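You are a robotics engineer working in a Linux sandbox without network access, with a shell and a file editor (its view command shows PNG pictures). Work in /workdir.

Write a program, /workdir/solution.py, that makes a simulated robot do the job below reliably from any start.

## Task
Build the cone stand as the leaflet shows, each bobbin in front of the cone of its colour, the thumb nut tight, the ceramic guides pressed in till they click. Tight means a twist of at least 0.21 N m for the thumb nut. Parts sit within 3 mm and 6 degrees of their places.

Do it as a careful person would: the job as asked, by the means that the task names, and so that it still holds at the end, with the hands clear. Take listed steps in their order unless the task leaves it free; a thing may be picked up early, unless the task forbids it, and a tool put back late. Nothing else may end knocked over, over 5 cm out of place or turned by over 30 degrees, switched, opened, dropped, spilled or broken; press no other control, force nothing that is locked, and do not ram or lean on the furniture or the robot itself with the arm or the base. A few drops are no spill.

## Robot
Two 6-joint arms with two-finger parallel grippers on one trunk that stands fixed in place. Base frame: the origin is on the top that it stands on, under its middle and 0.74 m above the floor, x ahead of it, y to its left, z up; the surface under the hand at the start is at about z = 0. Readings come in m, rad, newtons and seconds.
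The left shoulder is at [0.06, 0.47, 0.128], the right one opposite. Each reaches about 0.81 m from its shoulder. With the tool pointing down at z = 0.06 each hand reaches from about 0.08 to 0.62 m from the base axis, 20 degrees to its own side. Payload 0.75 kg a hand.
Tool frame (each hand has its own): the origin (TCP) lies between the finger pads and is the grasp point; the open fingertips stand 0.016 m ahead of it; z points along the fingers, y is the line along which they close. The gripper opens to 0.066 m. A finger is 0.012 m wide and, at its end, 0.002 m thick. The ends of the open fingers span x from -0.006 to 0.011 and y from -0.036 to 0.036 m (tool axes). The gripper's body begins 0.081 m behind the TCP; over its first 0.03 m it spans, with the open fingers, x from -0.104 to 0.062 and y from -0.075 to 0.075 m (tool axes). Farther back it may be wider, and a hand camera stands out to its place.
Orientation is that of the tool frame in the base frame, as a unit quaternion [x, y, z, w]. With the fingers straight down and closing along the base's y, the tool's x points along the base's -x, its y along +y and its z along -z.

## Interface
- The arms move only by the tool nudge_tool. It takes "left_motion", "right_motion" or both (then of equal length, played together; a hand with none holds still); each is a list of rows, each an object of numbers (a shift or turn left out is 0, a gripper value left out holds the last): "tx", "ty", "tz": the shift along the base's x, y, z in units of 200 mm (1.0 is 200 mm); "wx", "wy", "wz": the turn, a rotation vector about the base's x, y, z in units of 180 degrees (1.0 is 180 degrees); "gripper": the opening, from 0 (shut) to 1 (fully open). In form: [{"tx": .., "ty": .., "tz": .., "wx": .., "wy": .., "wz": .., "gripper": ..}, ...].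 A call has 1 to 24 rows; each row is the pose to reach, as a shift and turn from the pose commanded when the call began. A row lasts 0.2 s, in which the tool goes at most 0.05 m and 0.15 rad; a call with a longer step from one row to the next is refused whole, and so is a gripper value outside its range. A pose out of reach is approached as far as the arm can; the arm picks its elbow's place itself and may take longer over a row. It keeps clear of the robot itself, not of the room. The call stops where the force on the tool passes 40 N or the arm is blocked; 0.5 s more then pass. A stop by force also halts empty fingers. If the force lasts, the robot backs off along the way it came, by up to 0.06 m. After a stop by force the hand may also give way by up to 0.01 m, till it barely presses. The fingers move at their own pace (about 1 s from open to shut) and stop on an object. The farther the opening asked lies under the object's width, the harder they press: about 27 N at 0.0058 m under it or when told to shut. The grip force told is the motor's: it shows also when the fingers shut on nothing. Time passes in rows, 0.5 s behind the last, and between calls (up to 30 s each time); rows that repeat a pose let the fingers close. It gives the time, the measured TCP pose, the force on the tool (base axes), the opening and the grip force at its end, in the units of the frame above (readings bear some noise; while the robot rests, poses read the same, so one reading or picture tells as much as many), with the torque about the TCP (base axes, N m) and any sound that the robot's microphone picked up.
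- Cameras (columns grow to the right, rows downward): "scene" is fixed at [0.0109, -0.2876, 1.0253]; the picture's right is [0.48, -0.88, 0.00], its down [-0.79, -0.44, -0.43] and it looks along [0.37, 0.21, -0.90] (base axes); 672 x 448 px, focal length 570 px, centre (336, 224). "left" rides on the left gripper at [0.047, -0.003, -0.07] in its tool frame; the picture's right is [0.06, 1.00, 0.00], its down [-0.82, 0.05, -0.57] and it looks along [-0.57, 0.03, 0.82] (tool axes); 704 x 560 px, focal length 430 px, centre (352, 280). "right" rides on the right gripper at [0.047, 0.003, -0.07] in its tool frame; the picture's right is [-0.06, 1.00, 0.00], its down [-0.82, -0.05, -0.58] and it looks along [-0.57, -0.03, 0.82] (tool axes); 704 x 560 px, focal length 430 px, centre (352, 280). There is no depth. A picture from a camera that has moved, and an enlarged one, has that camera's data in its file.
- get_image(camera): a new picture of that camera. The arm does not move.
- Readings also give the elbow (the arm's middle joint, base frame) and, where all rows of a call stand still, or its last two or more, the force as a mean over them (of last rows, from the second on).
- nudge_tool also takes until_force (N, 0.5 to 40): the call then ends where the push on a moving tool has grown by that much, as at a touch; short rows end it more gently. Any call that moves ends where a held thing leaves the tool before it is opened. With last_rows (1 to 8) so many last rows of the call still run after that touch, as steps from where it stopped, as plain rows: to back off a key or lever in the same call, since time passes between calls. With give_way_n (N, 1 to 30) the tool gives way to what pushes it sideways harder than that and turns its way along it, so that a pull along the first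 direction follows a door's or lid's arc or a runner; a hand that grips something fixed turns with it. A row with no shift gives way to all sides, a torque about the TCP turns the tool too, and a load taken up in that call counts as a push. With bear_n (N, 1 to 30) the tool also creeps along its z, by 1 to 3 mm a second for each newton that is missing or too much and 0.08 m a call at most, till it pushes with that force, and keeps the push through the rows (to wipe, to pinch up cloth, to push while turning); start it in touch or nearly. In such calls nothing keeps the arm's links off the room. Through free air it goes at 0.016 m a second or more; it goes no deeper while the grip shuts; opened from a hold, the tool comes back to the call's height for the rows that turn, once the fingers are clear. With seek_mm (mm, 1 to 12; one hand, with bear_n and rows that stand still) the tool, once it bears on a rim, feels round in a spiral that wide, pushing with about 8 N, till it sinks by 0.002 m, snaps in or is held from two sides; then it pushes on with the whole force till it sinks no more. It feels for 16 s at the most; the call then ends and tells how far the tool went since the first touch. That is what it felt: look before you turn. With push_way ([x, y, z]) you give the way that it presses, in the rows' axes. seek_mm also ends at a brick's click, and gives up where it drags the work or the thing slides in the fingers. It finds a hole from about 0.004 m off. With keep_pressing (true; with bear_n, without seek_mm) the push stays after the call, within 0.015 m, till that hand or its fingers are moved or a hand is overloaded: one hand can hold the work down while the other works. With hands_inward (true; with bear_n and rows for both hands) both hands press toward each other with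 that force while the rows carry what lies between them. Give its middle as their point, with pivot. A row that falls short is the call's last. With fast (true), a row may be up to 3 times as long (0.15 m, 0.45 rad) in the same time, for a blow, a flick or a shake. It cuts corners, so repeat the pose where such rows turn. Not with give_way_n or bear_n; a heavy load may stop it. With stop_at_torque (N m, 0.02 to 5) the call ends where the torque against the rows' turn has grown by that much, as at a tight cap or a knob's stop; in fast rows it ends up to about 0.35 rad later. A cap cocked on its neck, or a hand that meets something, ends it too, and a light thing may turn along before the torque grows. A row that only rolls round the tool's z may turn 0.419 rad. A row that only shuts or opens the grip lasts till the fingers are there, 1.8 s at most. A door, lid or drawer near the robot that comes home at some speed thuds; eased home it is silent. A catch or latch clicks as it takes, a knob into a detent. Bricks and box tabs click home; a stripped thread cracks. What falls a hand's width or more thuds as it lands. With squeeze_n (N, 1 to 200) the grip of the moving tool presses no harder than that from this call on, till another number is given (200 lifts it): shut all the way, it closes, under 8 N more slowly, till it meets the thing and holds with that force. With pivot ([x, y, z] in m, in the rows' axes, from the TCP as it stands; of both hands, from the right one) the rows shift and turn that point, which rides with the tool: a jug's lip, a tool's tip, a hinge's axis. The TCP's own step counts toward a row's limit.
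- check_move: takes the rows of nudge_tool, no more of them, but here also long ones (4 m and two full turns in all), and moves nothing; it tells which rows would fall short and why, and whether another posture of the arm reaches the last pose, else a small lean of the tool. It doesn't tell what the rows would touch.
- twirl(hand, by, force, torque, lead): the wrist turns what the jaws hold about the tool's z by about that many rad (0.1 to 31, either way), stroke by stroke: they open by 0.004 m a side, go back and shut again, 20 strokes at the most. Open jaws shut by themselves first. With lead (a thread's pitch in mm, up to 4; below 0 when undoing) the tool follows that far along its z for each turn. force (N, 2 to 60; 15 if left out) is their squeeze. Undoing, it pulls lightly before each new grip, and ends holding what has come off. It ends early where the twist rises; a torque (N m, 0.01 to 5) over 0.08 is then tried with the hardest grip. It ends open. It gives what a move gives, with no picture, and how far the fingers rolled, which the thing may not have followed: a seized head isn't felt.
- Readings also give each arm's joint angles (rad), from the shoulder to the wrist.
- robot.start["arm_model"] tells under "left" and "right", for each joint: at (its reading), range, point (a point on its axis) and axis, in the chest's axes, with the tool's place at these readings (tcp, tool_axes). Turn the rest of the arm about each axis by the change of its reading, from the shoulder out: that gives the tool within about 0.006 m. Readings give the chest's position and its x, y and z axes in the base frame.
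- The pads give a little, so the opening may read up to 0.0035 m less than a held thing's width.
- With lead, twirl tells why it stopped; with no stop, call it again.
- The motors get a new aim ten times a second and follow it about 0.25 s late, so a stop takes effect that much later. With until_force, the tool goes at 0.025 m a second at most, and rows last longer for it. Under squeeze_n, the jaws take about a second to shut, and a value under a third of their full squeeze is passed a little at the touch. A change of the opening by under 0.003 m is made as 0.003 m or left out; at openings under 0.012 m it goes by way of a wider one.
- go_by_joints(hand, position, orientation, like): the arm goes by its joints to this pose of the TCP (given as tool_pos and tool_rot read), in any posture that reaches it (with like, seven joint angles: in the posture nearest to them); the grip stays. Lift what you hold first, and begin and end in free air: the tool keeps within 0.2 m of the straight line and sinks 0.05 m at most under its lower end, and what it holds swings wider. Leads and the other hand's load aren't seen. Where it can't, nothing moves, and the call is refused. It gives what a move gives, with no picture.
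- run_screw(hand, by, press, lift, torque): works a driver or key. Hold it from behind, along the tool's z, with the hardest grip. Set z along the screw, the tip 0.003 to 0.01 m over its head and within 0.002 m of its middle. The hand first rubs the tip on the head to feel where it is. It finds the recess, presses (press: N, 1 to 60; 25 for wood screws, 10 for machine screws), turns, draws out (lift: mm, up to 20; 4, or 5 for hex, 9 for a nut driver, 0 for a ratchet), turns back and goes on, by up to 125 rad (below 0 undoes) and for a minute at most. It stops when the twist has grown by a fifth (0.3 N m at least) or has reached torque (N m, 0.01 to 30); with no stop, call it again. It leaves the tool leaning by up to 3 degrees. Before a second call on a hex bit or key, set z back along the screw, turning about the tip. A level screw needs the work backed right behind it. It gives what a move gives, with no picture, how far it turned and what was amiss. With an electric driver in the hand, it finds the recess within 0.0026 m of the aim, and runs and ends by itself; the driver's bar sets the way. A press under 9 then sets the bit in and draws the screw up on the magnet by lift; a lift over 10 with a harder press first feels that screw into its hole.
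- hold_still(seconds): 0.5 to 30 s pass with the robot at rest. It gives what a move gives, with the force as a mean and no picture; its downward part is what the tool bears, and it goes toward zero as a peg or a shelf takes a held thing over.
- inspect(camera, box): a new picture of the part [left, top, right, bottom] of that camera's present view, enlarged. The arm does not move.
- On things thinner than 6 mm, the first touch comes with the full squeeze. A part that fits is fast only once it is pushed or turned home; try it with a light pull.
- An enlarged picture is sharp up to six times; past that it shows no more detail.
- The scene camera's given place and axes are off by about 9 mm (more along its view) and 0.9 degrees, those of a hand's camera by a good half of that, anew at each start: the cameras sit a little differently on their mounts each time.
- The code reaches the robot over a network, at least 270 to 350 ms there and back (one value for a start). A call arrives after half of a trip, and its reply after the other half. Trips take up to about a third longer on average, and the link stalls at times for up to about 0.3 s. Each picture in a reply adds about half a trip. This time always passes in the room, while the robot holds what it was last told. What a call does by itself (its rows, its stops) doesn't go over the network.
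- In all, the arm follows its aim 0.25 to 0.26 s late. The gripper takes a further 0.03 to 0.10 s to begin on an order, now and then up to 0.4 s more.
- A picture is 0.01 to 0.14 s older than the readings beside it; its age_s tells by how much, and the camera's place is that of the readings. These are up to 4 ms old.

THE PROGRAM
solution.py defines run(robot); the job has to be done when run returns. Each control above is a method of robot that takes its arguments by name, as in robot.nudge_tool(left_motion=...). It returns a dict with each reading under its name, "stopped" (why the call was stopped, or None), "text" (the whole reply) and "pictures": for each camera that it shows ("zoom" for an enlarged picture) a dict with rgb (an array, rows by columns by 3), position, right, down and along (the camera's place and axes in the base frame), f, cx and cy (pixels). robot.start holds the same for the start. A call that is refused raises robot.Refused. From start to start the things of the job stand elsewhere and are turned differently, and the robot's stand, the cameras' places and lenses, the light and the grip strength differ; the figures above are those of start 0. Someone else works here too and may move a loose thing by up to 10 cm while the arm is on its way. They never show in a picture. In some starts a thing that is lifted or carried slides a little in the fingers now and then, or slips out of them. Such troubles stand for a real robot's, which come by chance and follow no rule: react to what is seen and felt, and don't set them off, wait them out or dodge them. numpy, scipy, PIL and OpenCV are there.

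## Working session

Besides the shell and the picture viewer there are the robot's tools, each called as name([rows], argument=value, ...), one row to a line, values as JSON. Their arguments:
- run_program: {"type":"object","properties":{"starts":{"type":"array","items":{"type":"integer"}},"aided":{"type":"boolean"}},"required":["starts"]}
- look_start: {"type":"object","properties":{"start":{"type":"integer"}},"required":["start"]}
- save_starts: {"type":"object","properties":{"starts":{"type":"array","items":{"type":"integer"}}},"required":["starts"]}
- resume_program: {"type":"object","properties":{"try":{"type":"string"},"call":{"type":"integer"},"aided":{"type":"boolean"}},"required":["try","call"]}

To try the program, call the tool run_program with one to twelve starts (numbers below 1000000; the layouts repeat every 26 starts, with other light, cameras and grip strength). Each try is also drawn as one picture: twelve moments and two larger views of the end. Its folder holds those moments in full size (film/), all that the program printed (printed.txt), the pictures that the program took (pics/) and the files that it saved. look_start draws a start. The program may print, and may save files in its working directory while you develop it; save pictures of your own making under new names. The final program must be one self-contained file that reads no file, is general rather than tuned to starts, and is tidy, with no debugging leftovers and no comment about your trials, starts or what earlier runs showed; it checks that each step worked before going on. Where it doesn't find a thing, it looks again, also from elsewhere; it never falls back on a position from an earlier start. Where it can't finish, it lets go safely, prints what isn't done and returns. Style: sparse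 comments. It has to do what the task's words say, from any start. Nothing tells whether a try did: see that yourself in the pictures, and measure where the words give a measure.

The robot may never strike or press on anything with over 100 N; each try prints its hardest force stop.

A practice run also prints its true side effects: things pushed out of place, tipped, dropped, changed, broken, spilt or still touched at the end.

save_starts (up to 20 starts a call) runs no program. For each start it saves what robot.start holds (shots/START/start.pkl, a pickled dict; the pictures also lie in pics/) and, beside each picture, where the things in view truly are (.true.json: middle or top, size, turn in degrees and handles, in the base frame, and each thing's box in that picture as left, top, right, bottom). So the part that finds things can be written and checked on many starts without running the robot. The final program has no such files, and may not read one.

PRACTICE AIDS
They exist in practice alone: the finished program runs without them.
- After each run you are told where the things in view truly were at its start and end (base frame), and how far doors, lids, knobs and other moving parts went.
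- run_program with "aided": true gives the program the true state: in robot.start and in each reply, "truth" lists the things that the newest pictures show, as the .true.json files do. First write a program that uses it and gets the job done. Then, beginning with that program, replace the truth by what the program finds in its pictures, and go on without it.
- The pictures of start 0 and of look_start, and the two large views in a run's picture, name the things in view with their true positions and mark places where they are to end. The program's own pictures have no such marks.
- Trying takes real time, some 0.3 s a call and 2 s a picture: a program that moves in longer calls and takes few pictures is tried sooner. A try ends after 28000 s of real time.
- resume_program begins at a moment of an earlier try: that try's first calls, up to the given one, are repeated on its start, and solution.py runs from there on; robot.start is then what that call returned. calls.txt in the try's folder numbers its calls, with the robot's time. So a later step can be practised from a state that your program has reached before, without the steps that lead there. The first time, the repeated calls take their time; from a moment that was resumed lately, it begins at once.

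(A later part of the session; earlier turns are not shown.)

View /workdir/v/sc0.png

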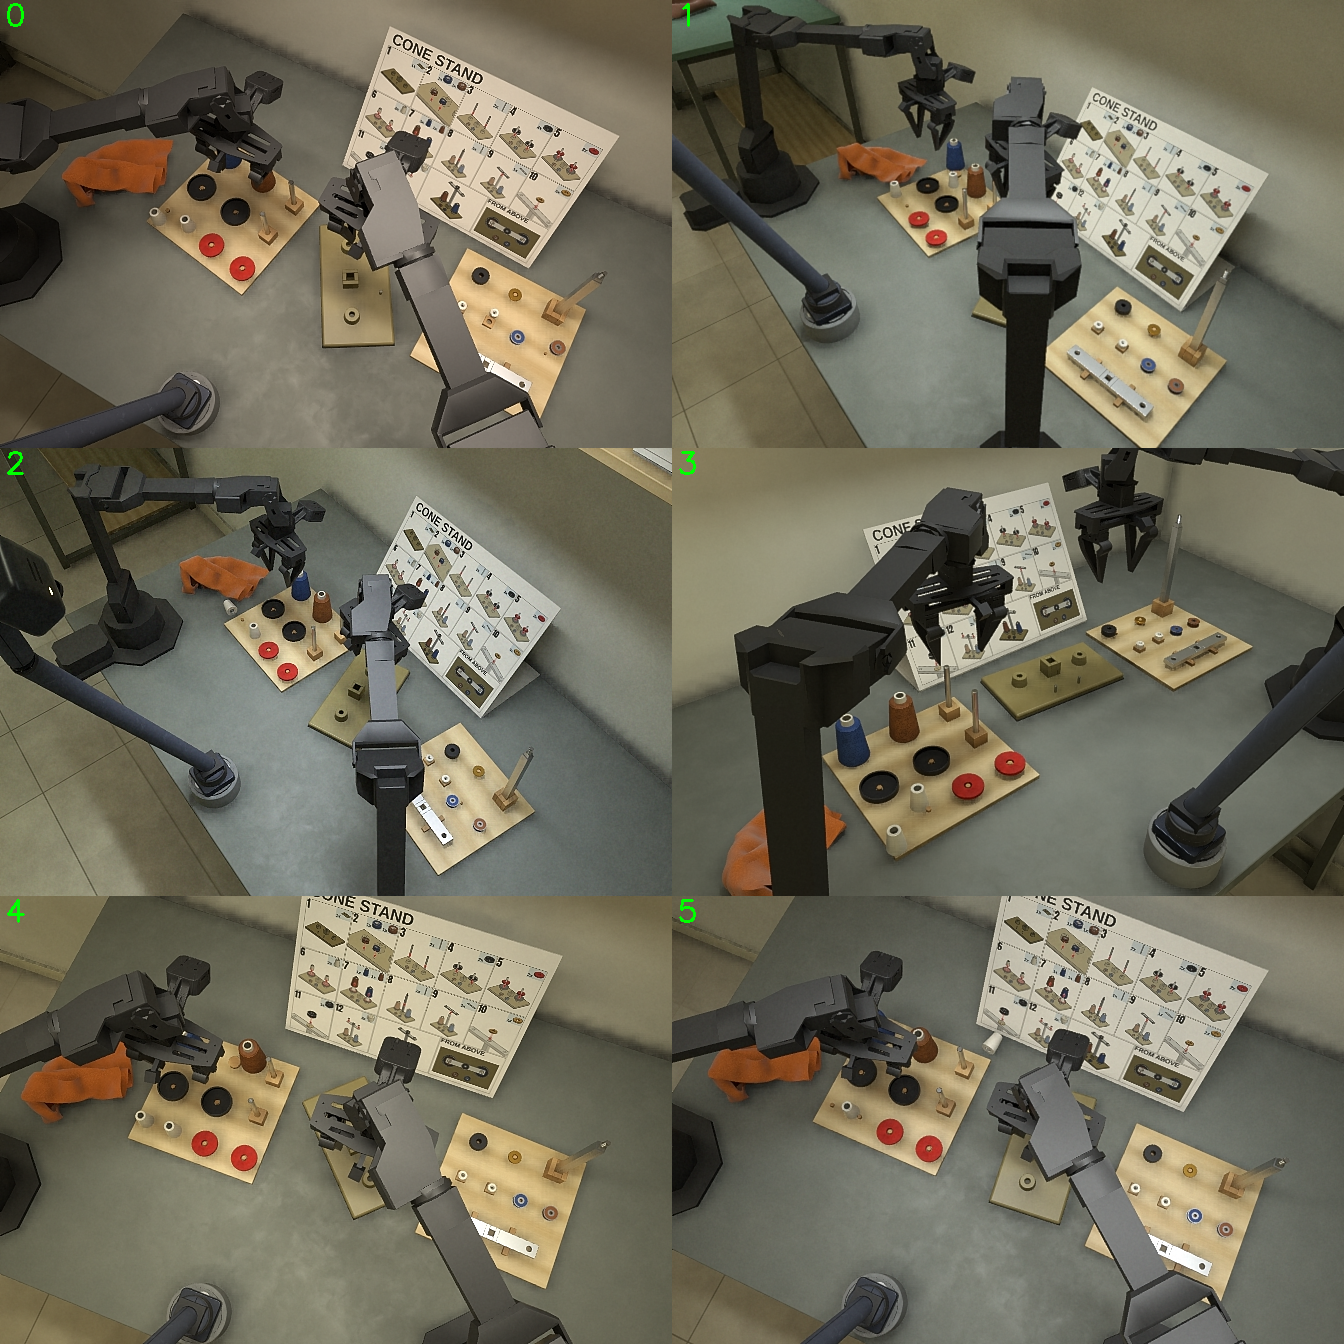

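View /workdir/v/sc6.png

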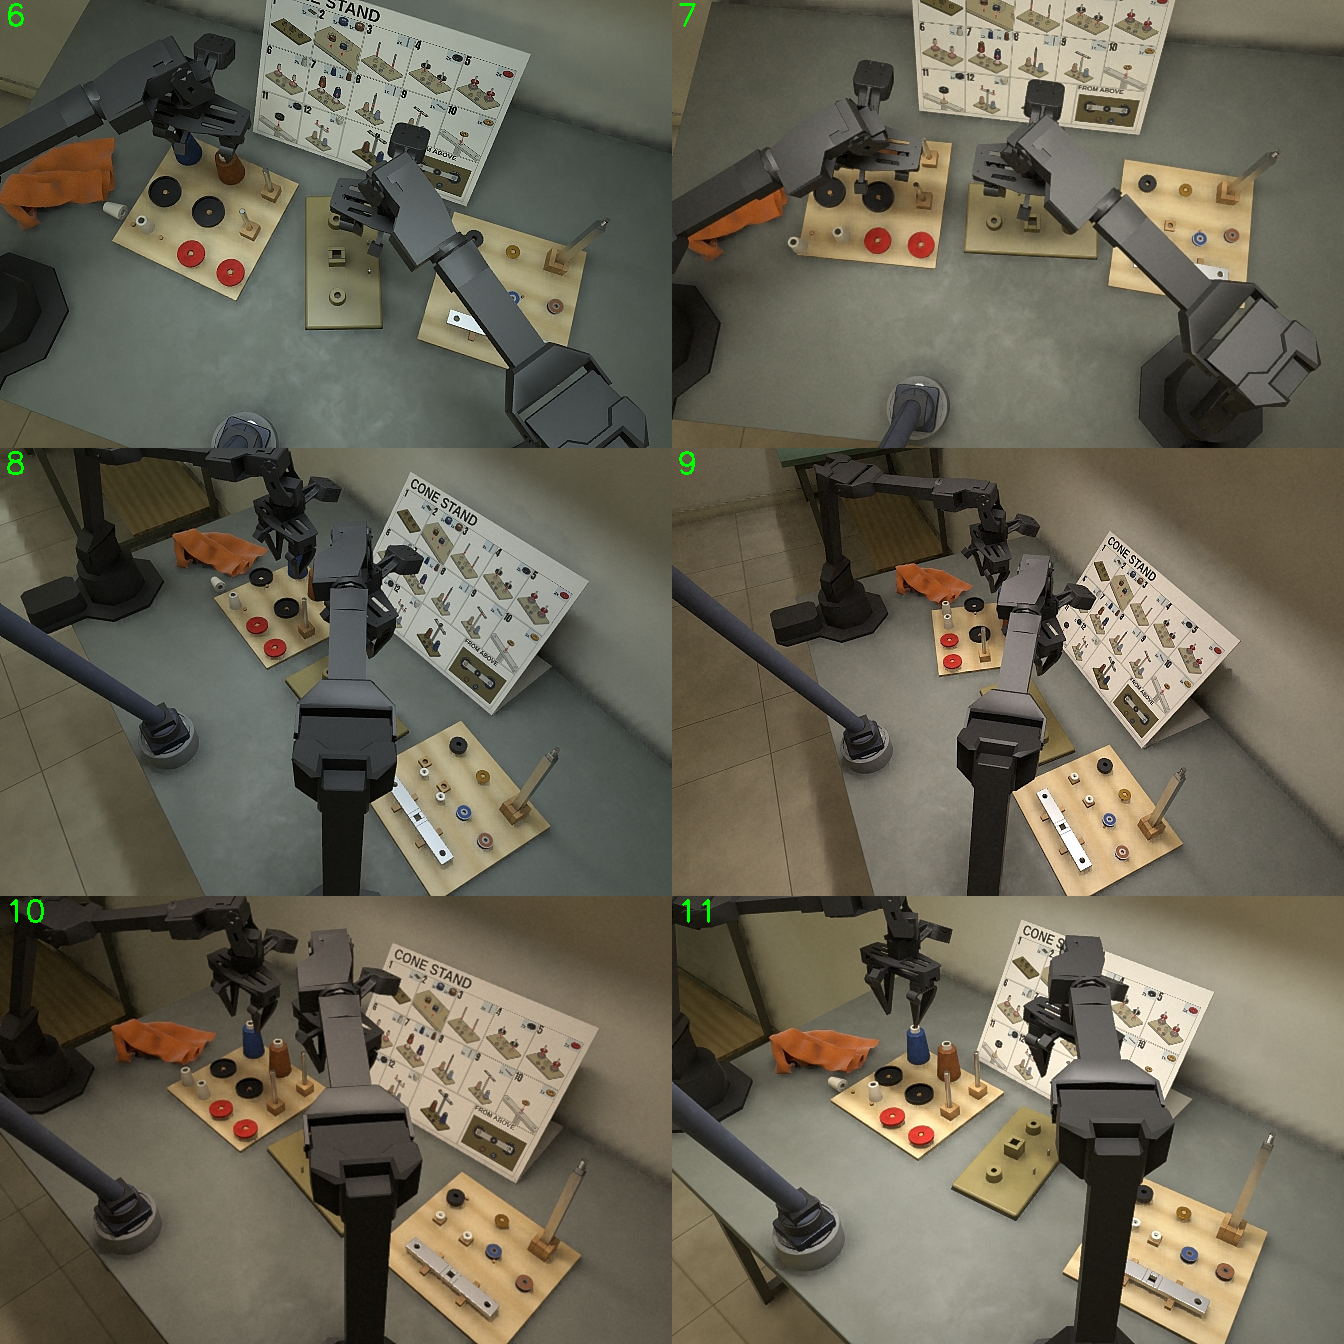

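View /workdir/v/sc12.png

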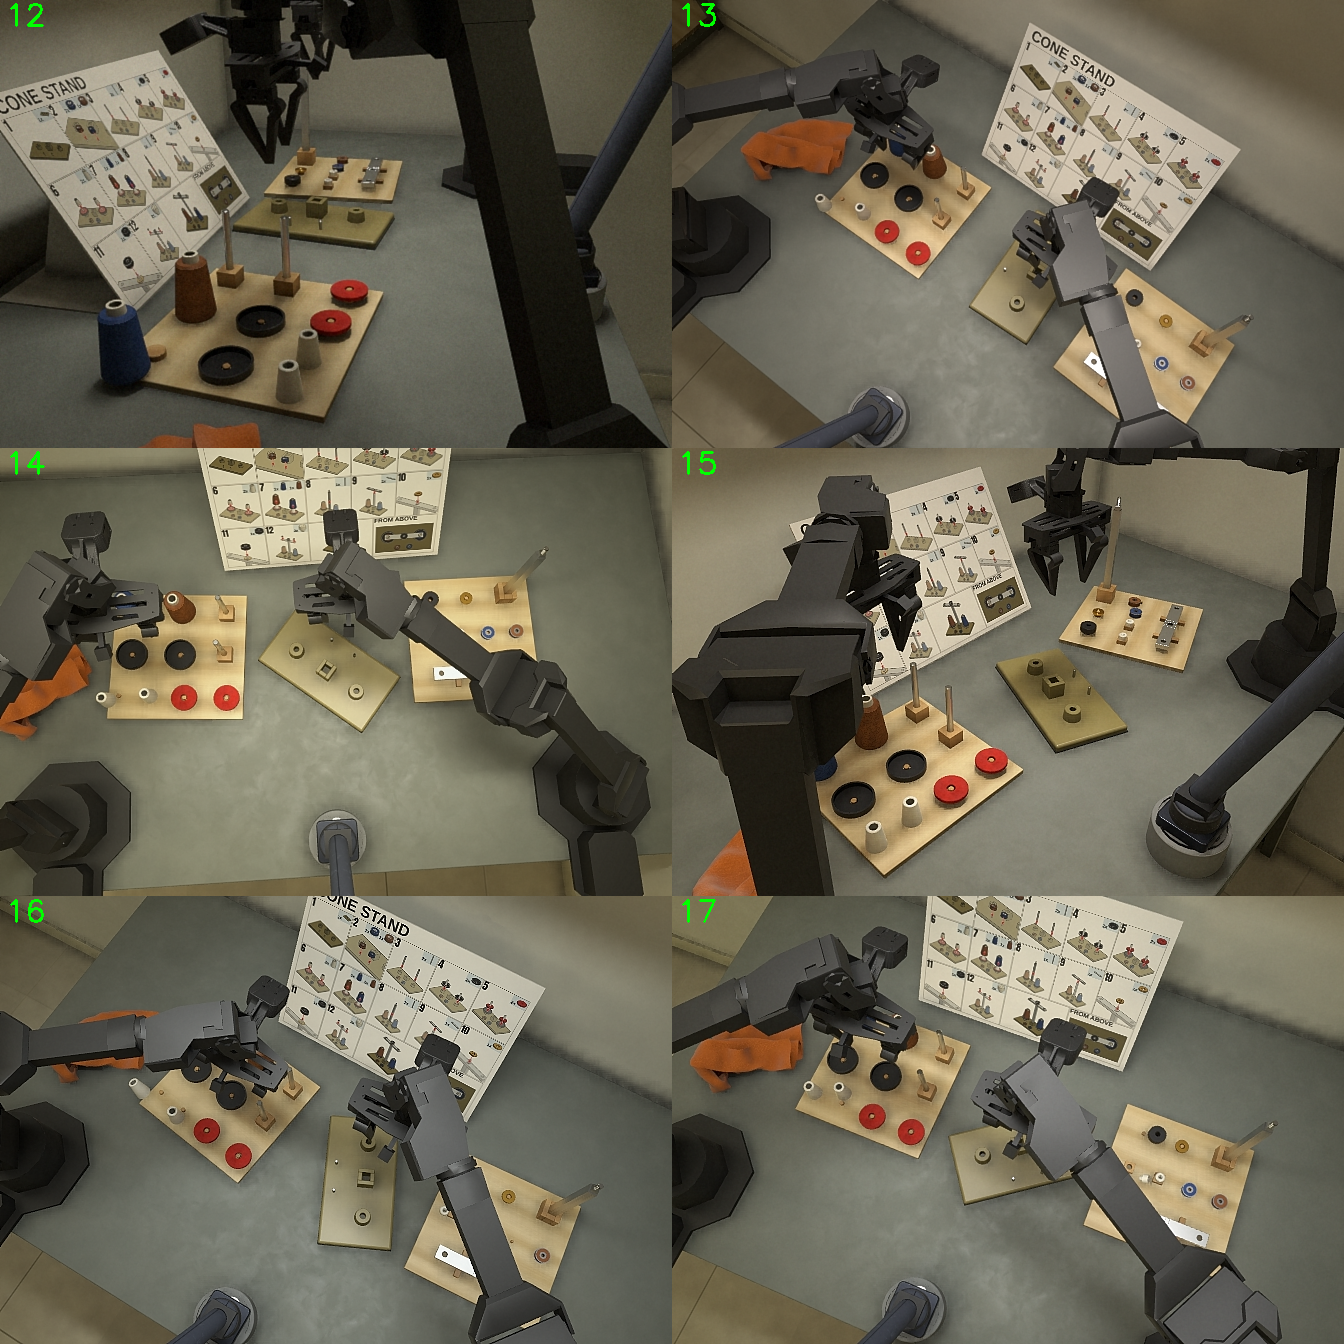

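save_starts(starts=[20,21,22,23,24,25,26,27,28,29,30,31])

```text
shots/20: start.pkl, pics/000_scene.true.json, pics/000_right.true.json, pics/000_left.true.json
shots/21: start.pkl, pics/000_scene.true.json, pics/000_right.true.json, pics/000_left.true.json
shots/22: start.pkl, pics/000_scene.true.json, pics/000_right.true.json, pics/000_left.true.json
shots/23: start.pkl, pics/000_scene.true.json, pics/000_right.true.json, pics/000_left.true.json
shots/24: start.pkl, pics/000_scene.true.json, pics/000_right.true.json, pics/000_left.true.json
shots/25: start.pkl, pics/000_scene.true.json, pics/000_right.true.json, pics/000_left.true.json
shots/26: start.pkl, pics/000_scene.true.json, pics/000_right.true.json, pics/000_left.true.json
shots/27: start.pkl, pics/000_scene.true.json, pics/000_right.true.json, pics/000_left.true.json
shots/28: start.pkl, pics/000_scene.true.json, pics/000_right.true.json, pics/000_left.true.json
shots/29: start.pkl, pics/000_scene.true.json, pics/000_right.true.json, pics/000_left.true.json
shots/30: start.pkl, pics/000_scene.true.json, pics/000_right.true.json, pics/000_left.true.json
shots/31: start.pkl, pics/000_scene.true.json, pics/000_right.true.json, pics/000_left.true.json
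```

look_start(start=3)

```text
t: 0.0
left_tool_pos: [0.3266, 0.1374, 0.2151]
left_tool_rot: [0.0, 1.0, 0.005, -0.003]
left_ft_force: [0.4, 0.7, 0.5]
left_torque: [-0.03, 0.02, -0.02]
left_opening: 0.0661
left_grip_force: 0.1
left_joint angles: [0.895, 0.239, 0.0, 1.3, 0.0, 1.616, 0.894]
left_elbow: [0.141, 0.369, 0.4051]
right_tool_pos: [0.3215, -0.1489, 0.2559]
right_tool_rot: [-0.002, 1.0, -0.004, -0.004]
right_ft_force: [0.4, 1.0, -0.8]
right_torque: [0.01, -0.03, -0.01]
right_opening: 0.0661
right_grip_force: 0.0
right_joint angles: [0.887, 0.206, 0.0, 1.21, 0.0, 1.737, 0.883]
right_elbow: [0.136, -0.377, 0.409]
chest position: [-0.0, -0.0001, 0.1281]
chest axes: [[1.0, 0.0004, 0.0], [-0.0004, 1.0, 0.0], [0.0, 0.0, 1.0]]
pictures: runs/003_start3/pics/000_scene.png, runs/003_start3/pics/000_right.png, runs/003_start3/pics/000_left.png
```

```bash
cd /workdir; python3 - <<'E'
import json,glob
for s in range(32):
    T={}
    for c in ['scene','left','right']:
        for t in json.load(open(f'/workdir/shots/{s}/pics/000_{c}.true.json'))['things']:
            T[(t['name'],tuple(t['centre']))]=t
    cam=json.load(open(f'/workdir/shots/{s}/pics/000_scene.json'))
    print('--',s,cam['position'],cam['f'],len(T))
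    for k in sorted(T):
        t=T[k]
        if 'base' in t['name'] or t['tilt']!=0 or t['foot_top_z'][0]<0.008 or 'holder' in t['name'] or 'guide' in t['name'] and 'arm' not in t['name'] or 'nut' in t['name']: print('   ',t['name'],t['centre'],t['yaw'],t['tilt'],t['foot_top_z'], t['size'] if ('nut' in t['name'] or 'guide' in t['name']) else '')
E
```

```text
-- 0 [0.0109, -0.2876, 1.0253] 570.2 16
    cone holder [0.26, 0.252, 0.027] 110.0 0 [0.009, 0.045] 
    cone holder [0.275, 0.192, 0.027] 81.0 0 [0.009, 0.045] 
    cone stand base [0.331, -0.147, 0.021] 31.0 0 [0.0, 0.042] 
-- 1 [-0.1082, -0.6578, 0.7736] 500.7 16
    cone holder [0.284, 0.255, 0.027] 87.0 0 [0.009, 0.045] 
    cone holder [0.417, 0.199, 0.027] 3.0 0 [0.009, 0.045] 
    cone stand base [0.346, -0.155, 0.021] -151.0 0 [0.0, 0.042] 
-- 2 [-0.1206, -0.5927, 1.1956] 615.4 16
    cone holder [0.274, 0.391, 0.011] -33.0 97 [-0.008, 0.03] 
    cone holder [0.277, 0.278, 0.027] 90.0 0 [0.009, 0.045] 
    cone stand base [0.367, -0.016, 0.021] 22.0 0 [0.0, 0.042] 
-- 3 [-0.2552, 0.4713, 0.66] 582.5 16
    cone holder [0.231, 0.306, 0.027] -141.0 0 [0.009, 0.045] 
    cone holder [0.277, 0.245, 0.027] 64.0 0 [0.009, 0.045] 
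    cone stand base [0.403, -0.11, 0.021] -95.0 0 [0.0, 0.042] 
-- 4 [0.128, -0.2056, 1.0414] 577.8 16
    cone holder [0.277, 0.178, 0.027] 90.0 0 [0.009, 0.045] 
    cone holder [0.277, 0.235, 0.027] 90.0 0 [0.009, 0.045] 
    cone stand base [0.37, -0.153, 0.021] 44.0 0 [0.0, 0.042] 
-- 5 [0.1252, -0.2066, 1.0233] 584.6 16
    cone holder [0.28, 0.196, 0.027] 34.0 0 [0.009, 0.045] 
    cone holder [0.507, 0.015, 0.011] 79.0 97 [-0.008, 0.03] 
    cone stand base [0.357, -0.152, 0.021] 6.0 0 [0.0, 0.042] 
-- 6 [0.0567, -0.1334, 1.0483] 611.3 16
    cone holder [0.282, 0.302, 0.027] -102.0 0 [0.009, 0.045] 
    cone holder [0.293, 0.371, 0.011] -5.0 97 [-0.008, 0.03] 
    cone stand base [0.337, -0.045, 0.021] 20.0 0 [0.0, 0.042] 
-- 7 [0.0728, -0.154, 1.0416] 593.9 16
    cone holder [0.251, 0.252, 0.027] 26.0 0 [0.009, 0.045] 
    cone holder [0.277, 0.178, 0.027] 90.0 0 [0.009, 0.045] 
    cone stand base [0.341, -0.158, 0.021] 93.0 0 [0.0, 0.042] 
-- 8 [-0.0115, -0.5671, 0.863] 512.6 16
    cone holder [0.262, 0.34, 0.011] 177.0 97 [-0.008, 0.03] 
    cone holder [0.265, 0.252, 0.027] -104.0 0 [0.009, 0.045] 
    cone stand base [0.318, -0.109, 0.021] -89.0 0 [0.0, 0.042] 
-- 9 [0.037, -0.5892, 0.8235] 448.7 16
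    cone holder [0.295, 0.297, 0.027] 75.0 0 [0.009, 0.045] 
    cone holder [0.31, 0.352, 0.027] 75.0 0 [0.009, 0.045] 
    cone stand base [0.341, -0.068, 0.021] -92.0 0 [0.0, 0.042] 
-- 10 [-0.1354, -0.6124, 0.8019] 563.1 16
    cone holder [0.277, 0.178, 0.027] 90.0 0 [0.009, 0.045] 
    cone holder [0.277, 0.235, 0.027] 90.0 0 [0.009, 0.045] 
    cone stand base [0.321, -0.152, 0.021] -99.0 0 [0.0, 0.042] 
-- 11 [-0.2171, -0.5882, 0.7803] 588.3 16
    cone holder [0.265, 0.28, 0.011] -176.0 97 [-0.008, 0.03] 
    cone holder [0.288, 0.187, 0.027] -17.0 0 [0.009, 0.045] 
    cone stand base [0.35, -0.132, 0.021] 9.0 0 [0.0, 0.042] 
-- 12 [0.1423, 0.725, 0.4097] 615.4 16
    cone holder [0.281, 0.187, 0.027] 84.0 0 [0.009, 0.045] 
    cone holder [0.287, 0.244, 0.027] 84.0 0 [0.009, 0.045] 
    cone stand base [0.361, -0.199, 0.021] 173.0 0 [0.0, 0.042] 
-- 13 [0.067, -0.2086, 1.0243] 552.8 16
    cone holder [0.246, 0.354, 0.027] -127.0 0 [0.009, 0.045] 
    cone holder [0.277, 0.278, 0.027] 90.0 0 [0.009, 0.045] 
    cone stand base [0.37, -0.066, 0.021] -178.0 0 [0.0, 0.042] 
-- 14 [0.1012, 0.0194, 1.0568] 564.5 16
    cone holder [0.272, 0.408, 0.027] 132.0 0 [0.009, 0.045] 
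    cone holder [0.276, 0.332, 0.027] 86.0 0 [0.009, 0.045] 
    cone stand base [0.31, -0.004, 0.021] 51.0 0 [0.0, 0.042] 
-- 15 [-0.16, 0.5106, 0.6261] 591.3 16
    cone holder [0.277, 0.228, 0.027] 90.0 0 [0.009, 0.045] 
    cone holder [0.277, 0.285, 0.027] 90.0 0 [0.009, 0.045] 
    cone stand base [0.314, -0.116, 0.021] -23.0 0 [0.0, 0.042] 
-- 16 [0.0838, -0.1669, 1.0508] 589.2 16
    cone holder [0.257, 0.277, 0.027] -132.0 0 [0.009, 0.045] 
    cone holder [0.268, 0.369, 0.022] 106.0 23 [-0.002, 0.046] 
    cone stand base [0.319, -0.08, 0.021] -156.0 0 [0.0, 0.042] 
-- 17 [0.0702, -0.1427, 1.0277] 585.7 16
    cone holder [0.277, 0.335, 0.027] 90.0 0 [0.009, 0.045] 
    cone holder [0.296, 0.284, 0.027] 109.0 0 [0.009, 0.045] 
    cone stand base [0.313, -0.063, 0.021] -54.0 0 [0.0, 0.042] 
-- 18 [-0.0807, 0.4587, 0.8283] 544.1 16
    cone holder [0.278, 0.285, 0.027] 74.0 0 [0.009, 0.045] 
    cone stand base [0.363, -0.111, 0.021] 180.0 0 [0.0, 0.042] 
    thumb nut [0.403, -0.249, 0.018] 101.0 0 [0.009, 0.027] [0.032, 0.032, 0.018]
-- 19 [-0.2943, 0.5497, 0.5308] 615.4 16
    cone holder [0.253, 0.334, 0.011] -179.0 97 [-0.008, 0.03] 
    cone holder [0.277, 0.228, 0.027] 90.0 0 [0.009, 0.045] 
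    cone stand base [0.325, -0.089, 0.021] -96.0 0 [0.0, 0.042] 
-- 20 [-0.2648, 0.4942, 0.6629] 615.4 16
    cone holder [0.281, 0.3, 0.027] 85.0 0 [0.009, 0.045] 
    cone holder [0.286, 0.357, 0.027] 85.0 0 [0.009, 0.045] 
    cone stand base [0.394, -0.05, 0.021] -57.0 0 [0.0, 0.042] 
-- 21 [-0.2169, 0.4058, 0.7857] 615.4 16
    cone holder [0.277, 0.278, 0.027] 90.0 0 [0.009, 0.045] 
    cone holder [0.277, 0.335, 0.027] 90.0 0 [0.009, 0.045] 
    cone stand base [0.33, -0.055, 0.021] 112.0 0 [0.0, 0.042] 
-- 22 [0.0987, 0.0017, 1.051] 615.4 16
    cone holder [0.203, 0.398, 0.011] 103.0 97 [-0.011, 0.033] 
    cone holder [0.291, 0.339, 0.027] 92.0 0 [0.009, 0.045] 
    cone stand base [0.324, 0.0, 0.021] -162.0 0 [0.0, 0.042] 
-- 23 [-0.0718, -0.0002, 0.6586] 279.5 16
    cone holder [0.258, 0.275, 0.027] -38.0 0 [0.009, 0.045] 
    cone holder [0.277, 0.335, 0.027] 90.0 0 [0.009, 0.045] 
    cone stand base [0.314, -0.057, 0.021] -46.0 0 [0.0, 0.042] 
-- 24 [0.0763, -0.3335, 1.014] 530.2 16
    cone holder [0.204, 0.243, 0.011] -113.0 97 [-0.008, 0.03] 
    cone holder [0.277, 0.235, 0.027] 90.0 0 [0.009, 0.045] 
    cone stand base [0.362, -0.158, 0.021] 160.0 0 [0.0, 0.042] 
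-- 25 [-0.2202, 0.4274, 0.6411] 615.4 16
    cone holder [0.277, 0.191, 0.027] 87.0 0 [0.009, 0.045] 
    cone holder [0.29, 0.232, 0.027] -101.0 0 [0.009, 0.045] 
    cone stand base [0.385, -0.152, 0.021] -175.0 0 [0.0, 0.042] 
-- 26 [-0.0257, -0.1394, 1.0274] 615.4 16
    cone holder [0.26, 0.252, 0.027] 110.0 0 [0.009, 0.045] 
    cone holder [0.275, 0.192, 0.027] 81.0 0 [0.009, 0.045] 
    cone stand base [0.331, -0.147, 0.021] 31.0 0 [0.0, 0.042] 
-- 27 [-0.0017, -0.6366, 0.8485] 510.4 16
    cone holder [0.284, 0.255, 0.027] 87.0 0 [0.009, 0.045] 
    cone holder [0.417, 0.199, 0.027] 3.0 0 [0.009, 0.045] 
    cone stand base [0.346, -0.155, 0.021] -151.0 0 [0.0, 0.042] 
-- 28 [-0.0178, -0.5421, 0.8219] 526.6 16
    cone holder [0.274, 0.391, 0.011] -33.0 97 [-0.008, 0.03] 
    cone holder [0.277, 0.278, 0.027] 90.0 0 [0.009, 0.045] 
    cone stand base [0.367, -0.016, 0.021] 22.0 0 [0.0, 0.042] 
-- 29 [-0.0722, -0.0108, 0.659] 349.3 16
    cone holder [0.231, 0.306, 0.027] -141.0 0 [0.009, 0.045] 
    cone holder [0.278, 0.245, 0.027] 64.0 0 [0.009, 0.045] 
    cone stand base [0.403, -0.111, 0.021] -95.0 0 [0.0, 0.042] 
-- 30 [-0.0799, -0.6908, 0.7538] 588.8 16
    cone holder [0.277, 0.178, 0.027] 90.0 0 [0.009, 0.045] 
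    cone holder [0.277, 0.235, 0.027] 90.0 0 [0.009, 0.045] 
    cone stand base [0.37, -0.153, 0.021] 44.0 0 [0.0, 0.042] 
-- 31 [-0.0683, -0.5541, 0.8423] 529.1 16
    cone holder [0.28, 0.196, 0.027] 34.0 0 [0.009, 0.045] 
    cone holder [0.507, 0.015, 0.011] 79.0 97 [-0.008, 0.03] 
    cone stand base [0.357, -0.152, 0.021] 6.0 0 [0.0, 0.042] 
```

View /workdir/runs/003_start3/pics/000_scene.png

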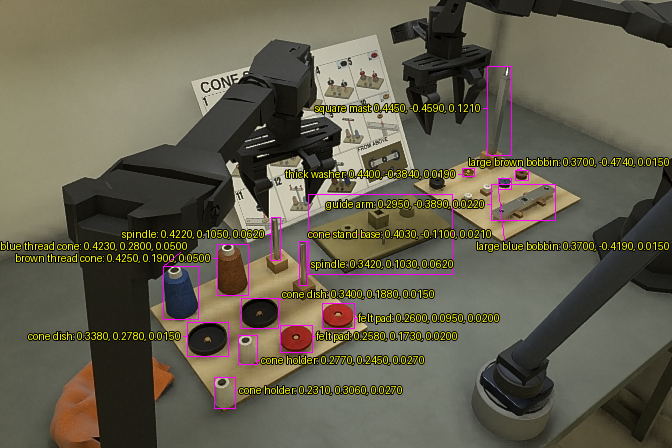

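```bash
cd /workdir; cat > solution.py <<'E'
import numpy as np, os, sys, time
from scipy.spatial.transform import Rotation as Rot

def rows_to(dp, rv, grip=None, lin=0.045, ang=0.14):
    n=int(max(1,np.ceil(np.linalg.norm(dp)/lin),np.ceil(np.linalg.norm(rv)/ang)))
    out=[]
    for i in range(1,n+1):
        s=i/n
        r=dict(tx=dp[0]*s/.2,ty=dp[1]*s/.2,tz=dp[2]*s/.2,wx=rv[0]*s/np.pi,wy=rv[1]*s/np.pi,wz=rv[2]*s/np.pi)
        if grip is not None: r['gripper']=grip
        out.append({k:float(v) for k,v in r.items()})
    return out

def run(robot):
    print(os.getcwd(), os.listdir('.'), os.path.exists('/workdir/shots'), os.cpu_count())
    print([m for m in dir(robot) if not m.startswith('_')])
    print(robot.start.get('truth'))
    t=time.time()
    r=robot.nudge_tool(right_motion=rows_to(np.array([0.05,0.03,0.0]),np.array([0,-0.3,0])))
    print(time.time()-t, r.keys(), r['pictures'].keys()); print(r['text'])
    t=time.time()
    r=robot.get_image(camera='right'); print(time.time()-t, r.keys()); print(r['text'])
    for b in ([0,100,352,380],[352,100,704,380],[0,280,352,560],[352,280,704,560],[176,140,528,420]):
        t=time.time()
        r=robot.inspect(camera='right',box=b); print(time.time()-t, r['text'], {k:(v if k!='rgb' else v.shape) for k,v in r['pictures']['zoom'].items()})
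    r=robot.hold_still(seconds=0.5); print(r['text'])
    r=robot.check_move(right_motion=[dict(tx=2.0)]); print(r)
    print(r.get('truth'))
E
```

```text
(no output)
```

run_program(starts=[0], aided=true)

```text
start 0: the program ran to its end; ended at 7 s after 9 calls; force stops 0; side effects: none; picture: runs/004_start0/film.png
truly, at the start (base frame, m): cone stand base middle [0.331, -0.147, 0.021], turned 31.0 degrees; square mast middle [0.448, -0.493, 0.121], turned -92.0 degrees; spindle middle [0.331, 0.044, 0.062], turned 81.0 degrees; cone dish middle [0.358, 0.217, 0.015], turned 81.0 degrees; felt pad middle [0.261, 0.127, 0.02], turned 81.0 degrees; cone holder middle [0.26, 0.252, 0.027], turned 110.0 degrees; brown thread cone middle [0.428, 0.115, 0.05], turned 81.0 degrees; large brown bobbin middle [0.391, -0.52, 0.015], turned 176.0 degrees; spindle middle [0.411, 0.031, 0.062], turned 81.0 degrees; cone dish middle [0.344, 0.128, 0.015], turned 81.0 degrees; felt pad middle [0.25, 0.05, 0.02], turned 81.0 degrees; cone holder middle [0.275, 0.192, 0.027], turned 81.0 degrees; blue thread cone middle [0.442, 0.204, 0.05], turned 81.0 degrees; large blue bobbin middle [0.375, -0.45, 0.015], turned 88.0 degrees; guide arm middle [0.301, -0.418, 0.022], turned -92.0 degrees; thick washer middle [0.446, -0.418, 0.019], turned 88.0 degrees
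truly, at the end (base frame, m): cone stand base middle [0.331, -0.147, 0.021], turned 31.0 degrees; square mast middle [0.448, -0.493, 0.121], turned -92.0 degrees; spindle middle [0.331, 0.044, 0.062], turned 81.0 degrees; cone dish middle [0.358, 0.217, 0.015], turned 81.0 degrees; felt pad middle [0.261, 0.127, 0.02], turned 81.0 degrees; cone holder middle [0.26, 0.252, 0.027], turned 110.0 degrees; brown thread cone middle [0.428, 0.115, 0.05], turned 81.0 degrees; large brown bobbin middle [0.391, -0.52, 0.015], turned 176.0 degrees; spindle middle [0.411, 0.031, 0.062], turned 81.0 degrees; cone dish middle [0.344, 0.128, 0.015], turned 81.0 degrees; felt pad middle [0.25, 0.05, 0.02], turned 81.0 degrees; cone holder middle [0.275, 0.192, 0.027], turned 81.0 degrees; blue thread cone middle [0.442, 0.204, 0.05], turned 81.0 degrees; large blue bobbin middle [0.375, -0.45, 0.015], turned 88.0 degrees; guide arm middle [0.301, -0.418, 0.022], turned -92.0 degrees; thick washer middle [0.446, -0.418, 0.019], turned 88.0 degrees
yaw': -92.0, 'tilt': 0, 'foot_top_z': [0.017, 0.026]}, {'name': 'thick washer', 'centre': [0.446, -0.418, 0.019], 'size': [0.024, 0.024, 0.004], 'yaw': 88.0, 'tilt': 0, 'foot_top_z': [0.017, 0.021]}], 'pictures': {}}
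[{'name': 'cone stand base', 'centre': [0.331, -0.147, 0.021], 'size': [0.24, 0.13, 0.042], 'yaw': 31.0, 'tilt': 0, 'foot_top_z': [0.0, 0.042]}, {'name': 'square mast', 'centre': [0.448, -0.493, 0.121], 'size': [0.014, 0.014, 0.225], 'yaw': -92.0, 'tilt': 0, 'foot_top_z': [0.009, 0.234]}, {'name': 'spindle', 'centre': [0.331, 0.044, 0.062], 'size': [0.01, 0.01, 0.105], 'yaw': 81.0, 'tilt': 0, 'foot_top_z': [0.009, 0.114]}, {'name': 'cone dish', 'centre': [0.358, 0.217, 0.015], 'size': [0.058, 0.058, 0.011], 'yaw': 81.0, 'tilt': 0, 'foot_top_z': [0.009, 0.02]}, {'name': 'felt pad', 'centre': [0.261, 0.127, 0.02], 'size': [0.048, 0.048, 0.006], 'yaw': 81.0, 'tilt': 0, 'foot_top_z': [0.017, 0.023]}, {'name': 'cone holder', 'centre': [0.26, 0.252, 0.027], 'size': [0.028, 0.028, 0.036], 'yaw': 110.0, 'tilt': 0, 'foot_top_z': [0.009, 0.045]}, {'name': 'brown thread cone', 'centre': [0.428, 0.115, 0.05], 'size': [0.05, 0.05, 0.082], 'yaw': 81.0, 'tilt': 0, 'foot_top_z': [0.009, 0.091]}, {'name': 'large brown bobbin', 'centre': [0.391, -0.52, 0.015], 'size': [0.026, 0.026, 0.011], 'yaw': 176.0, 'tilt': 0, 'foot_top_z': [0.009, 0.02]}, {'name': 'spindle', 'centre': [0.411, 0.031, 0.062], 'size': [0.01, 0.01, 0.105], 'yaw': 81.0, 'tilt': 0, 'foot_top_z': [0.009, 0.114]}, {'name': 'cone dish', 'centre': [0.344, 0.128, 0.015], 'size': [0.058, 0.058, 0.011], 'yaw': 81.0, 'tilt': 0, 'foot_top_z': [0.009, 0.02]}, {'name': 'felt pad', 'centre': [0.25, 0.05, 0.02], 'size': [0.048, 0.048, 0.006], 'yaw': 81.0, 'tilt': 0, 'foot_top_z': [0.017, 0.023]}, {'name': 'cone holder', 'centre': [0.275, 0.192, 0.027], 'size': [0.028, 0.028, 0.036], 'yaw': 81.0, 'tilt': 0, 'foot_top_z': [0.009, 0.045]}, {'name': 'blue thread cone', 'centre': [0.442, 0.204, 0.05], 'size': [0.05, 0.05, 0.082], 'yaw': 81.0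, 'tilt': 0, 'foot_top_z': [0.009, 0.091]}, {'name': 'large blue bobbin', 'centre': [0.375, -0.45, 0.015], 'size': [0.026, 0.026, 0.011], 'yaw': 88.0, 'tilt': 0, 'foot_top_z': [0.009, 0.02]}, {'name': 'guide arm', 'centre': [0.301, -0.418, 0.022], 'size': [0.164, 0.024, 0.009], 'yaw': -92.0, 'tilt': 0, 'foot_top_z': [0.017, 0.026]}, {'name': 'thick washer', 'centre': [0.446, -0.418, 0.019], 'size': [0.024, 0.024, 0.004], 'yaw': 88.0, 'tilt': 0, 'foot_top_z': [0.017, 0.021]}]
```

```bash
cd /workdir/runs/004_start0; ls -R . | head -60; cut -c1-420 printed.txt | head -120; cat calls.txt
```

```text
.:
calls.txt
film
film.png
pics
printed.txt
solution.py

./film:
00_0s.png
01_0s.png
02_0s.png
03_6s.png
04_6s.png
05_6s.png
06_6s.png
07_6s.png
08_6s.png
09_7s.png
10_7s.png
11_7s.png

./pics:
000_left.json
000_left.png
000_right.json
000_right.png
000_scene.json
000_scene.png
002_right.json
002_right.png
003_zoom.json
003_zoom.png
004_zoom.json
004_zoom.png
005_zoom.json
005_zoom.png
006_zoom.json
006_zoom.png
007_zoom.json
007_zoom.png
/workdir/runs/004_start0 ['.link', 'solution.py', 'printed.txt', 'pics'] True 2
['Refused', 'start']
[{'name': 'cone stand base', 'centre': [0.331, -0.147, 0.021], 'size': [0.24, 0.13, 0.042], 'yaw': 31.0, 'tilt': 0, 'foot_top_z': [0.0, 0.042]}, {'name': 'square mast', 'centre': [0.448, -0.493, 0.121], 'size': [0.014, 0.014, 0.225], 'yaw': -92.0, 'tilt': 0, 'foot_top_z': [0.009, 0.234]}, {'name': 'spindle', 'centre': [0.331, 0.044, 0.062], 'size': [0.01, 0.01, 0.105], 'yaw': 81.0, 'tilt': 0, 'foot_top_z': [0.009, 0.
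0.7668426036834717 dict_keys(['stopped', 'text', 't', 'left_tool_pos', 'left_tool_rot', 'left_ft_force', 'left_torque', 'left_opening', 'left_grip_force', 'left_joint angles', 'left_elbow', 'right_tool_pos', 'right_tool_rot', 'right_ft_force', 'right_torque', 'right_opening', 'right_grip_force', 'right_joint angles', 'right_elbow', "right joints allow a turn about the tool's z of", 'chest position', 'chest axes', 'tr
t: 1.4
left_tool_pos: [0.3461, 0.0768, 0.2139]
left_tool_rot: [0.001, 1.0, 0.004, -0.004]
left_ft_force: [2.9, -4.7, 2.8]
left_torque: [0.16, 0.04, 0.03]
left_opening: 0.0661
left_grip_force: 0.1
left_joint angles: [0.941, 0.485, 0.0, 0.923, 0.002, 1.744, 0.939]
left_elbow: [0.173, 0.314, 0.366]
right_tool_pos: [0.3492, -0.1552, 0.291]
right_tool_rot: [-0.005, 0.99, -0.004, 0.143]
right_ft_force: [-2.9, -5.6, -4.0]
right_torque: [-0.09, 0.12, 0.0]
right_opening: 0.0661
right_grip_force: 0.1
right_joint angles: [0.935, 0.136, 0.0, 1.215, -0.232, 1.623, 0.895]
right_elbow: [0.1189, -0.39, 0.4172]
right joints allow a turn about the tool's z of: [2.094, -3.84]
chest position: [0.0001, 0.0001, 0.1279]
chest axes: [[1.0, 0.0, 0.0], [0.0, 1.0, 0.0], [0.0, 0.0, 1.0]]
0.8593907356262207 dict_keys(['stopped', 'text', 'taken', 'truth', 'pictures'])
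taken
0.99462890625 2.00 times; it has an f, cx and cy of its own {'position': array([ 0.284 , -0.1519,  0.3445]), 'right': array([0.0532, 0.9986, 0.0108]), 'down': array([ 0.6176, -0.0413,  0.7854]), 'along': array([ 0.7847, -0.0351, -0.6189]), 'f': 860.1, 'cx': 704.0, 'cy': 360.0, 'age_s': 0.016, 'rgb': (560, 704, 3)}
0.8755795955657959 2.00 times; it has an f, cx and cy of its own {'position': array([ 0.2841, -0.1518,  0.3446]), 'right': array([0.0531, 0.9986, 0.0111]), 'down': array([ 0.6174, -0.0415,  0.7855]), 'along': array([ 0.7848, -0.0349, -0.6187]), 'f': 860.1, 'cx': 0.0, 'cy': 360.0, 'age_s': 0.025, 'rgb': (560, 704, 3)}
0.9258377552032471 2.00 times; it has an f, cx and cy of its own {'position': array([ 0.2841, -0.1518,  0.3446]), 'right': array([0.053 , 0.9986, 0.0114]), 'down': array([ 0.6172, -0.0418,  0.7857]), 'along': array([ 0.785 , -0.0346, -0.6185]), 'f': 860.1, 'cx': 704.0, 'cy': 0.0, 'age_s': 0.024, 'rgb': (560, 704, 3)}
0.8373284339904785 2.00 times; it has an f, cx and cy of its own {'position': array([ 0.2841, -0.1517,  0.3447]), 'right': array([0.053 , 0.9986, 0.0117]), 'down': array([ 0.617 , -0.042 ,  0.7858]), 'along': array([ 0.7851, -0.0344, -0.6183]), 'f': 860.1, 'cx': 0.0, 'cy': 0.0, 'age_s': 0.04, 'rgb': (560, 704, 3)}
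0.9092273712158203 2.00 times; it has an f, cx and cy of its own {'position': array([ 0.2842, -0.1516,  0.3447]), 'right': array([0.0529, 0.9986, 0.0119]), 'down': array([ 0.6169, -0.0421,  0.786 ]), 'along': array([ 0.7853, -0.0342, -0.6181]), 'f': 860.1, 'cx': 352.0, 'cy': 280.0, 'age_s': 0.039, 'rgb': (560, 704, 3)}
t: 6.0
left_tool_pos: [0.3461, 0.077, 0.2135]
left_tool_rot: [0.001, 1.0, 0.004, -0.004]
left_ft_force: [0.9, -2.6, 1.9]
left_mean force: [1.96, -2.64, 1.86]
left_torque: [0.13, 0.02, 0.02]
left_opening: 0.0661
left_grip_force: 0.1
left_joint angles: [0.941, 0.485, 0.0, 0.927, 0.002, 1.744, 0.939]
left_elbow: [0.173, 0.314, 0.366]
right_tool_pos: [0.3502, -0.154, 0.2915]
right_tool_rot: [-0.003, 0.989, -0.002, 0.145]
right_ft_force: [-3.5, -4.6, -3.0]
right_mean force: [-3.26, -4.05, -2.52]
right_torque: [-0.07, 0.15, 0.0]
right_opening: 0.0661
right_grip_force: 0.1
right_joint angles: [0.937, 0.14, 0.0, 1.211, -0.236, 1.618, 0.899]
right_elbow: [0.1191, -0.389, 0.417]
chest position: [0.0001, 0.0001, 0.1279]
chest axes: [[1.0, 0.0, 0.0], [0.0, 1.0, 0.0], [0.0, 0.0, 1.0]]
{'stopped': None, 'text': 'right hand would fall short: row 1 (row 1: the arm is stretched; short by 0.26 m and 0.0 rad; no clear posture reaches the last pose from here)', 'right hand would fall short': 'row 1 (row 1: the arm is stretched; short by 0.26 m and 0.0 rad; no clear posture reaches the last pose from here)', 'truth': [{'name': 'cone stand base', 'centre': [0.331, -0.147, 0.021], 'size': [0.24, 0.13, 0.042
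[{'name': 'cone stand base', 'centre': [0.331, -0.147, 0.021], 'size': [0.24, 0.13, 0.042], 'yaw': 31.0, 'tilt': 0, 'foot_top_z': [0.0, 0.042]}, {'name': 'square mast', 'centre': [0.448, -0.493, 0.121], 'size': [0.014, 0.014, 0.225], 'yaw': -92.0, 'tilt': 0, 'foot_top_z': [0.009, 0.234]}, {'name': 'spindle', 'centre': [0.331, 0.044, 0.062], 'size': [0.01, 0.01, 0.105], 'yaw': 81.0, 'tilt': 0, 'foot_top_z': [0.009, 0.
1 1.4 s nudge_tool
2 1.7 s get_image
3 2.3 s inspect
4 2.8 s inspect
5 3.3 s inspect
6 3.9 s inspect
7 4.4 s inspect
8 6.0 s hold_still
9 6.4 s check_move
```

```bash
cd /workdir/runs/004_start0/pics; python3 - <<'E'
import cv2,numpy as np
a=[cv2.imread(f'00{i}_zoom.png') for i in (3,4,5,6)]
im=np.vstack([np.hstack(a[:2])[:360],np.hstack(a[2:])])
cv2.imwrite('/workdir/v/a.png',im[::-1,::-1])
E
```

```text
(no output)
```

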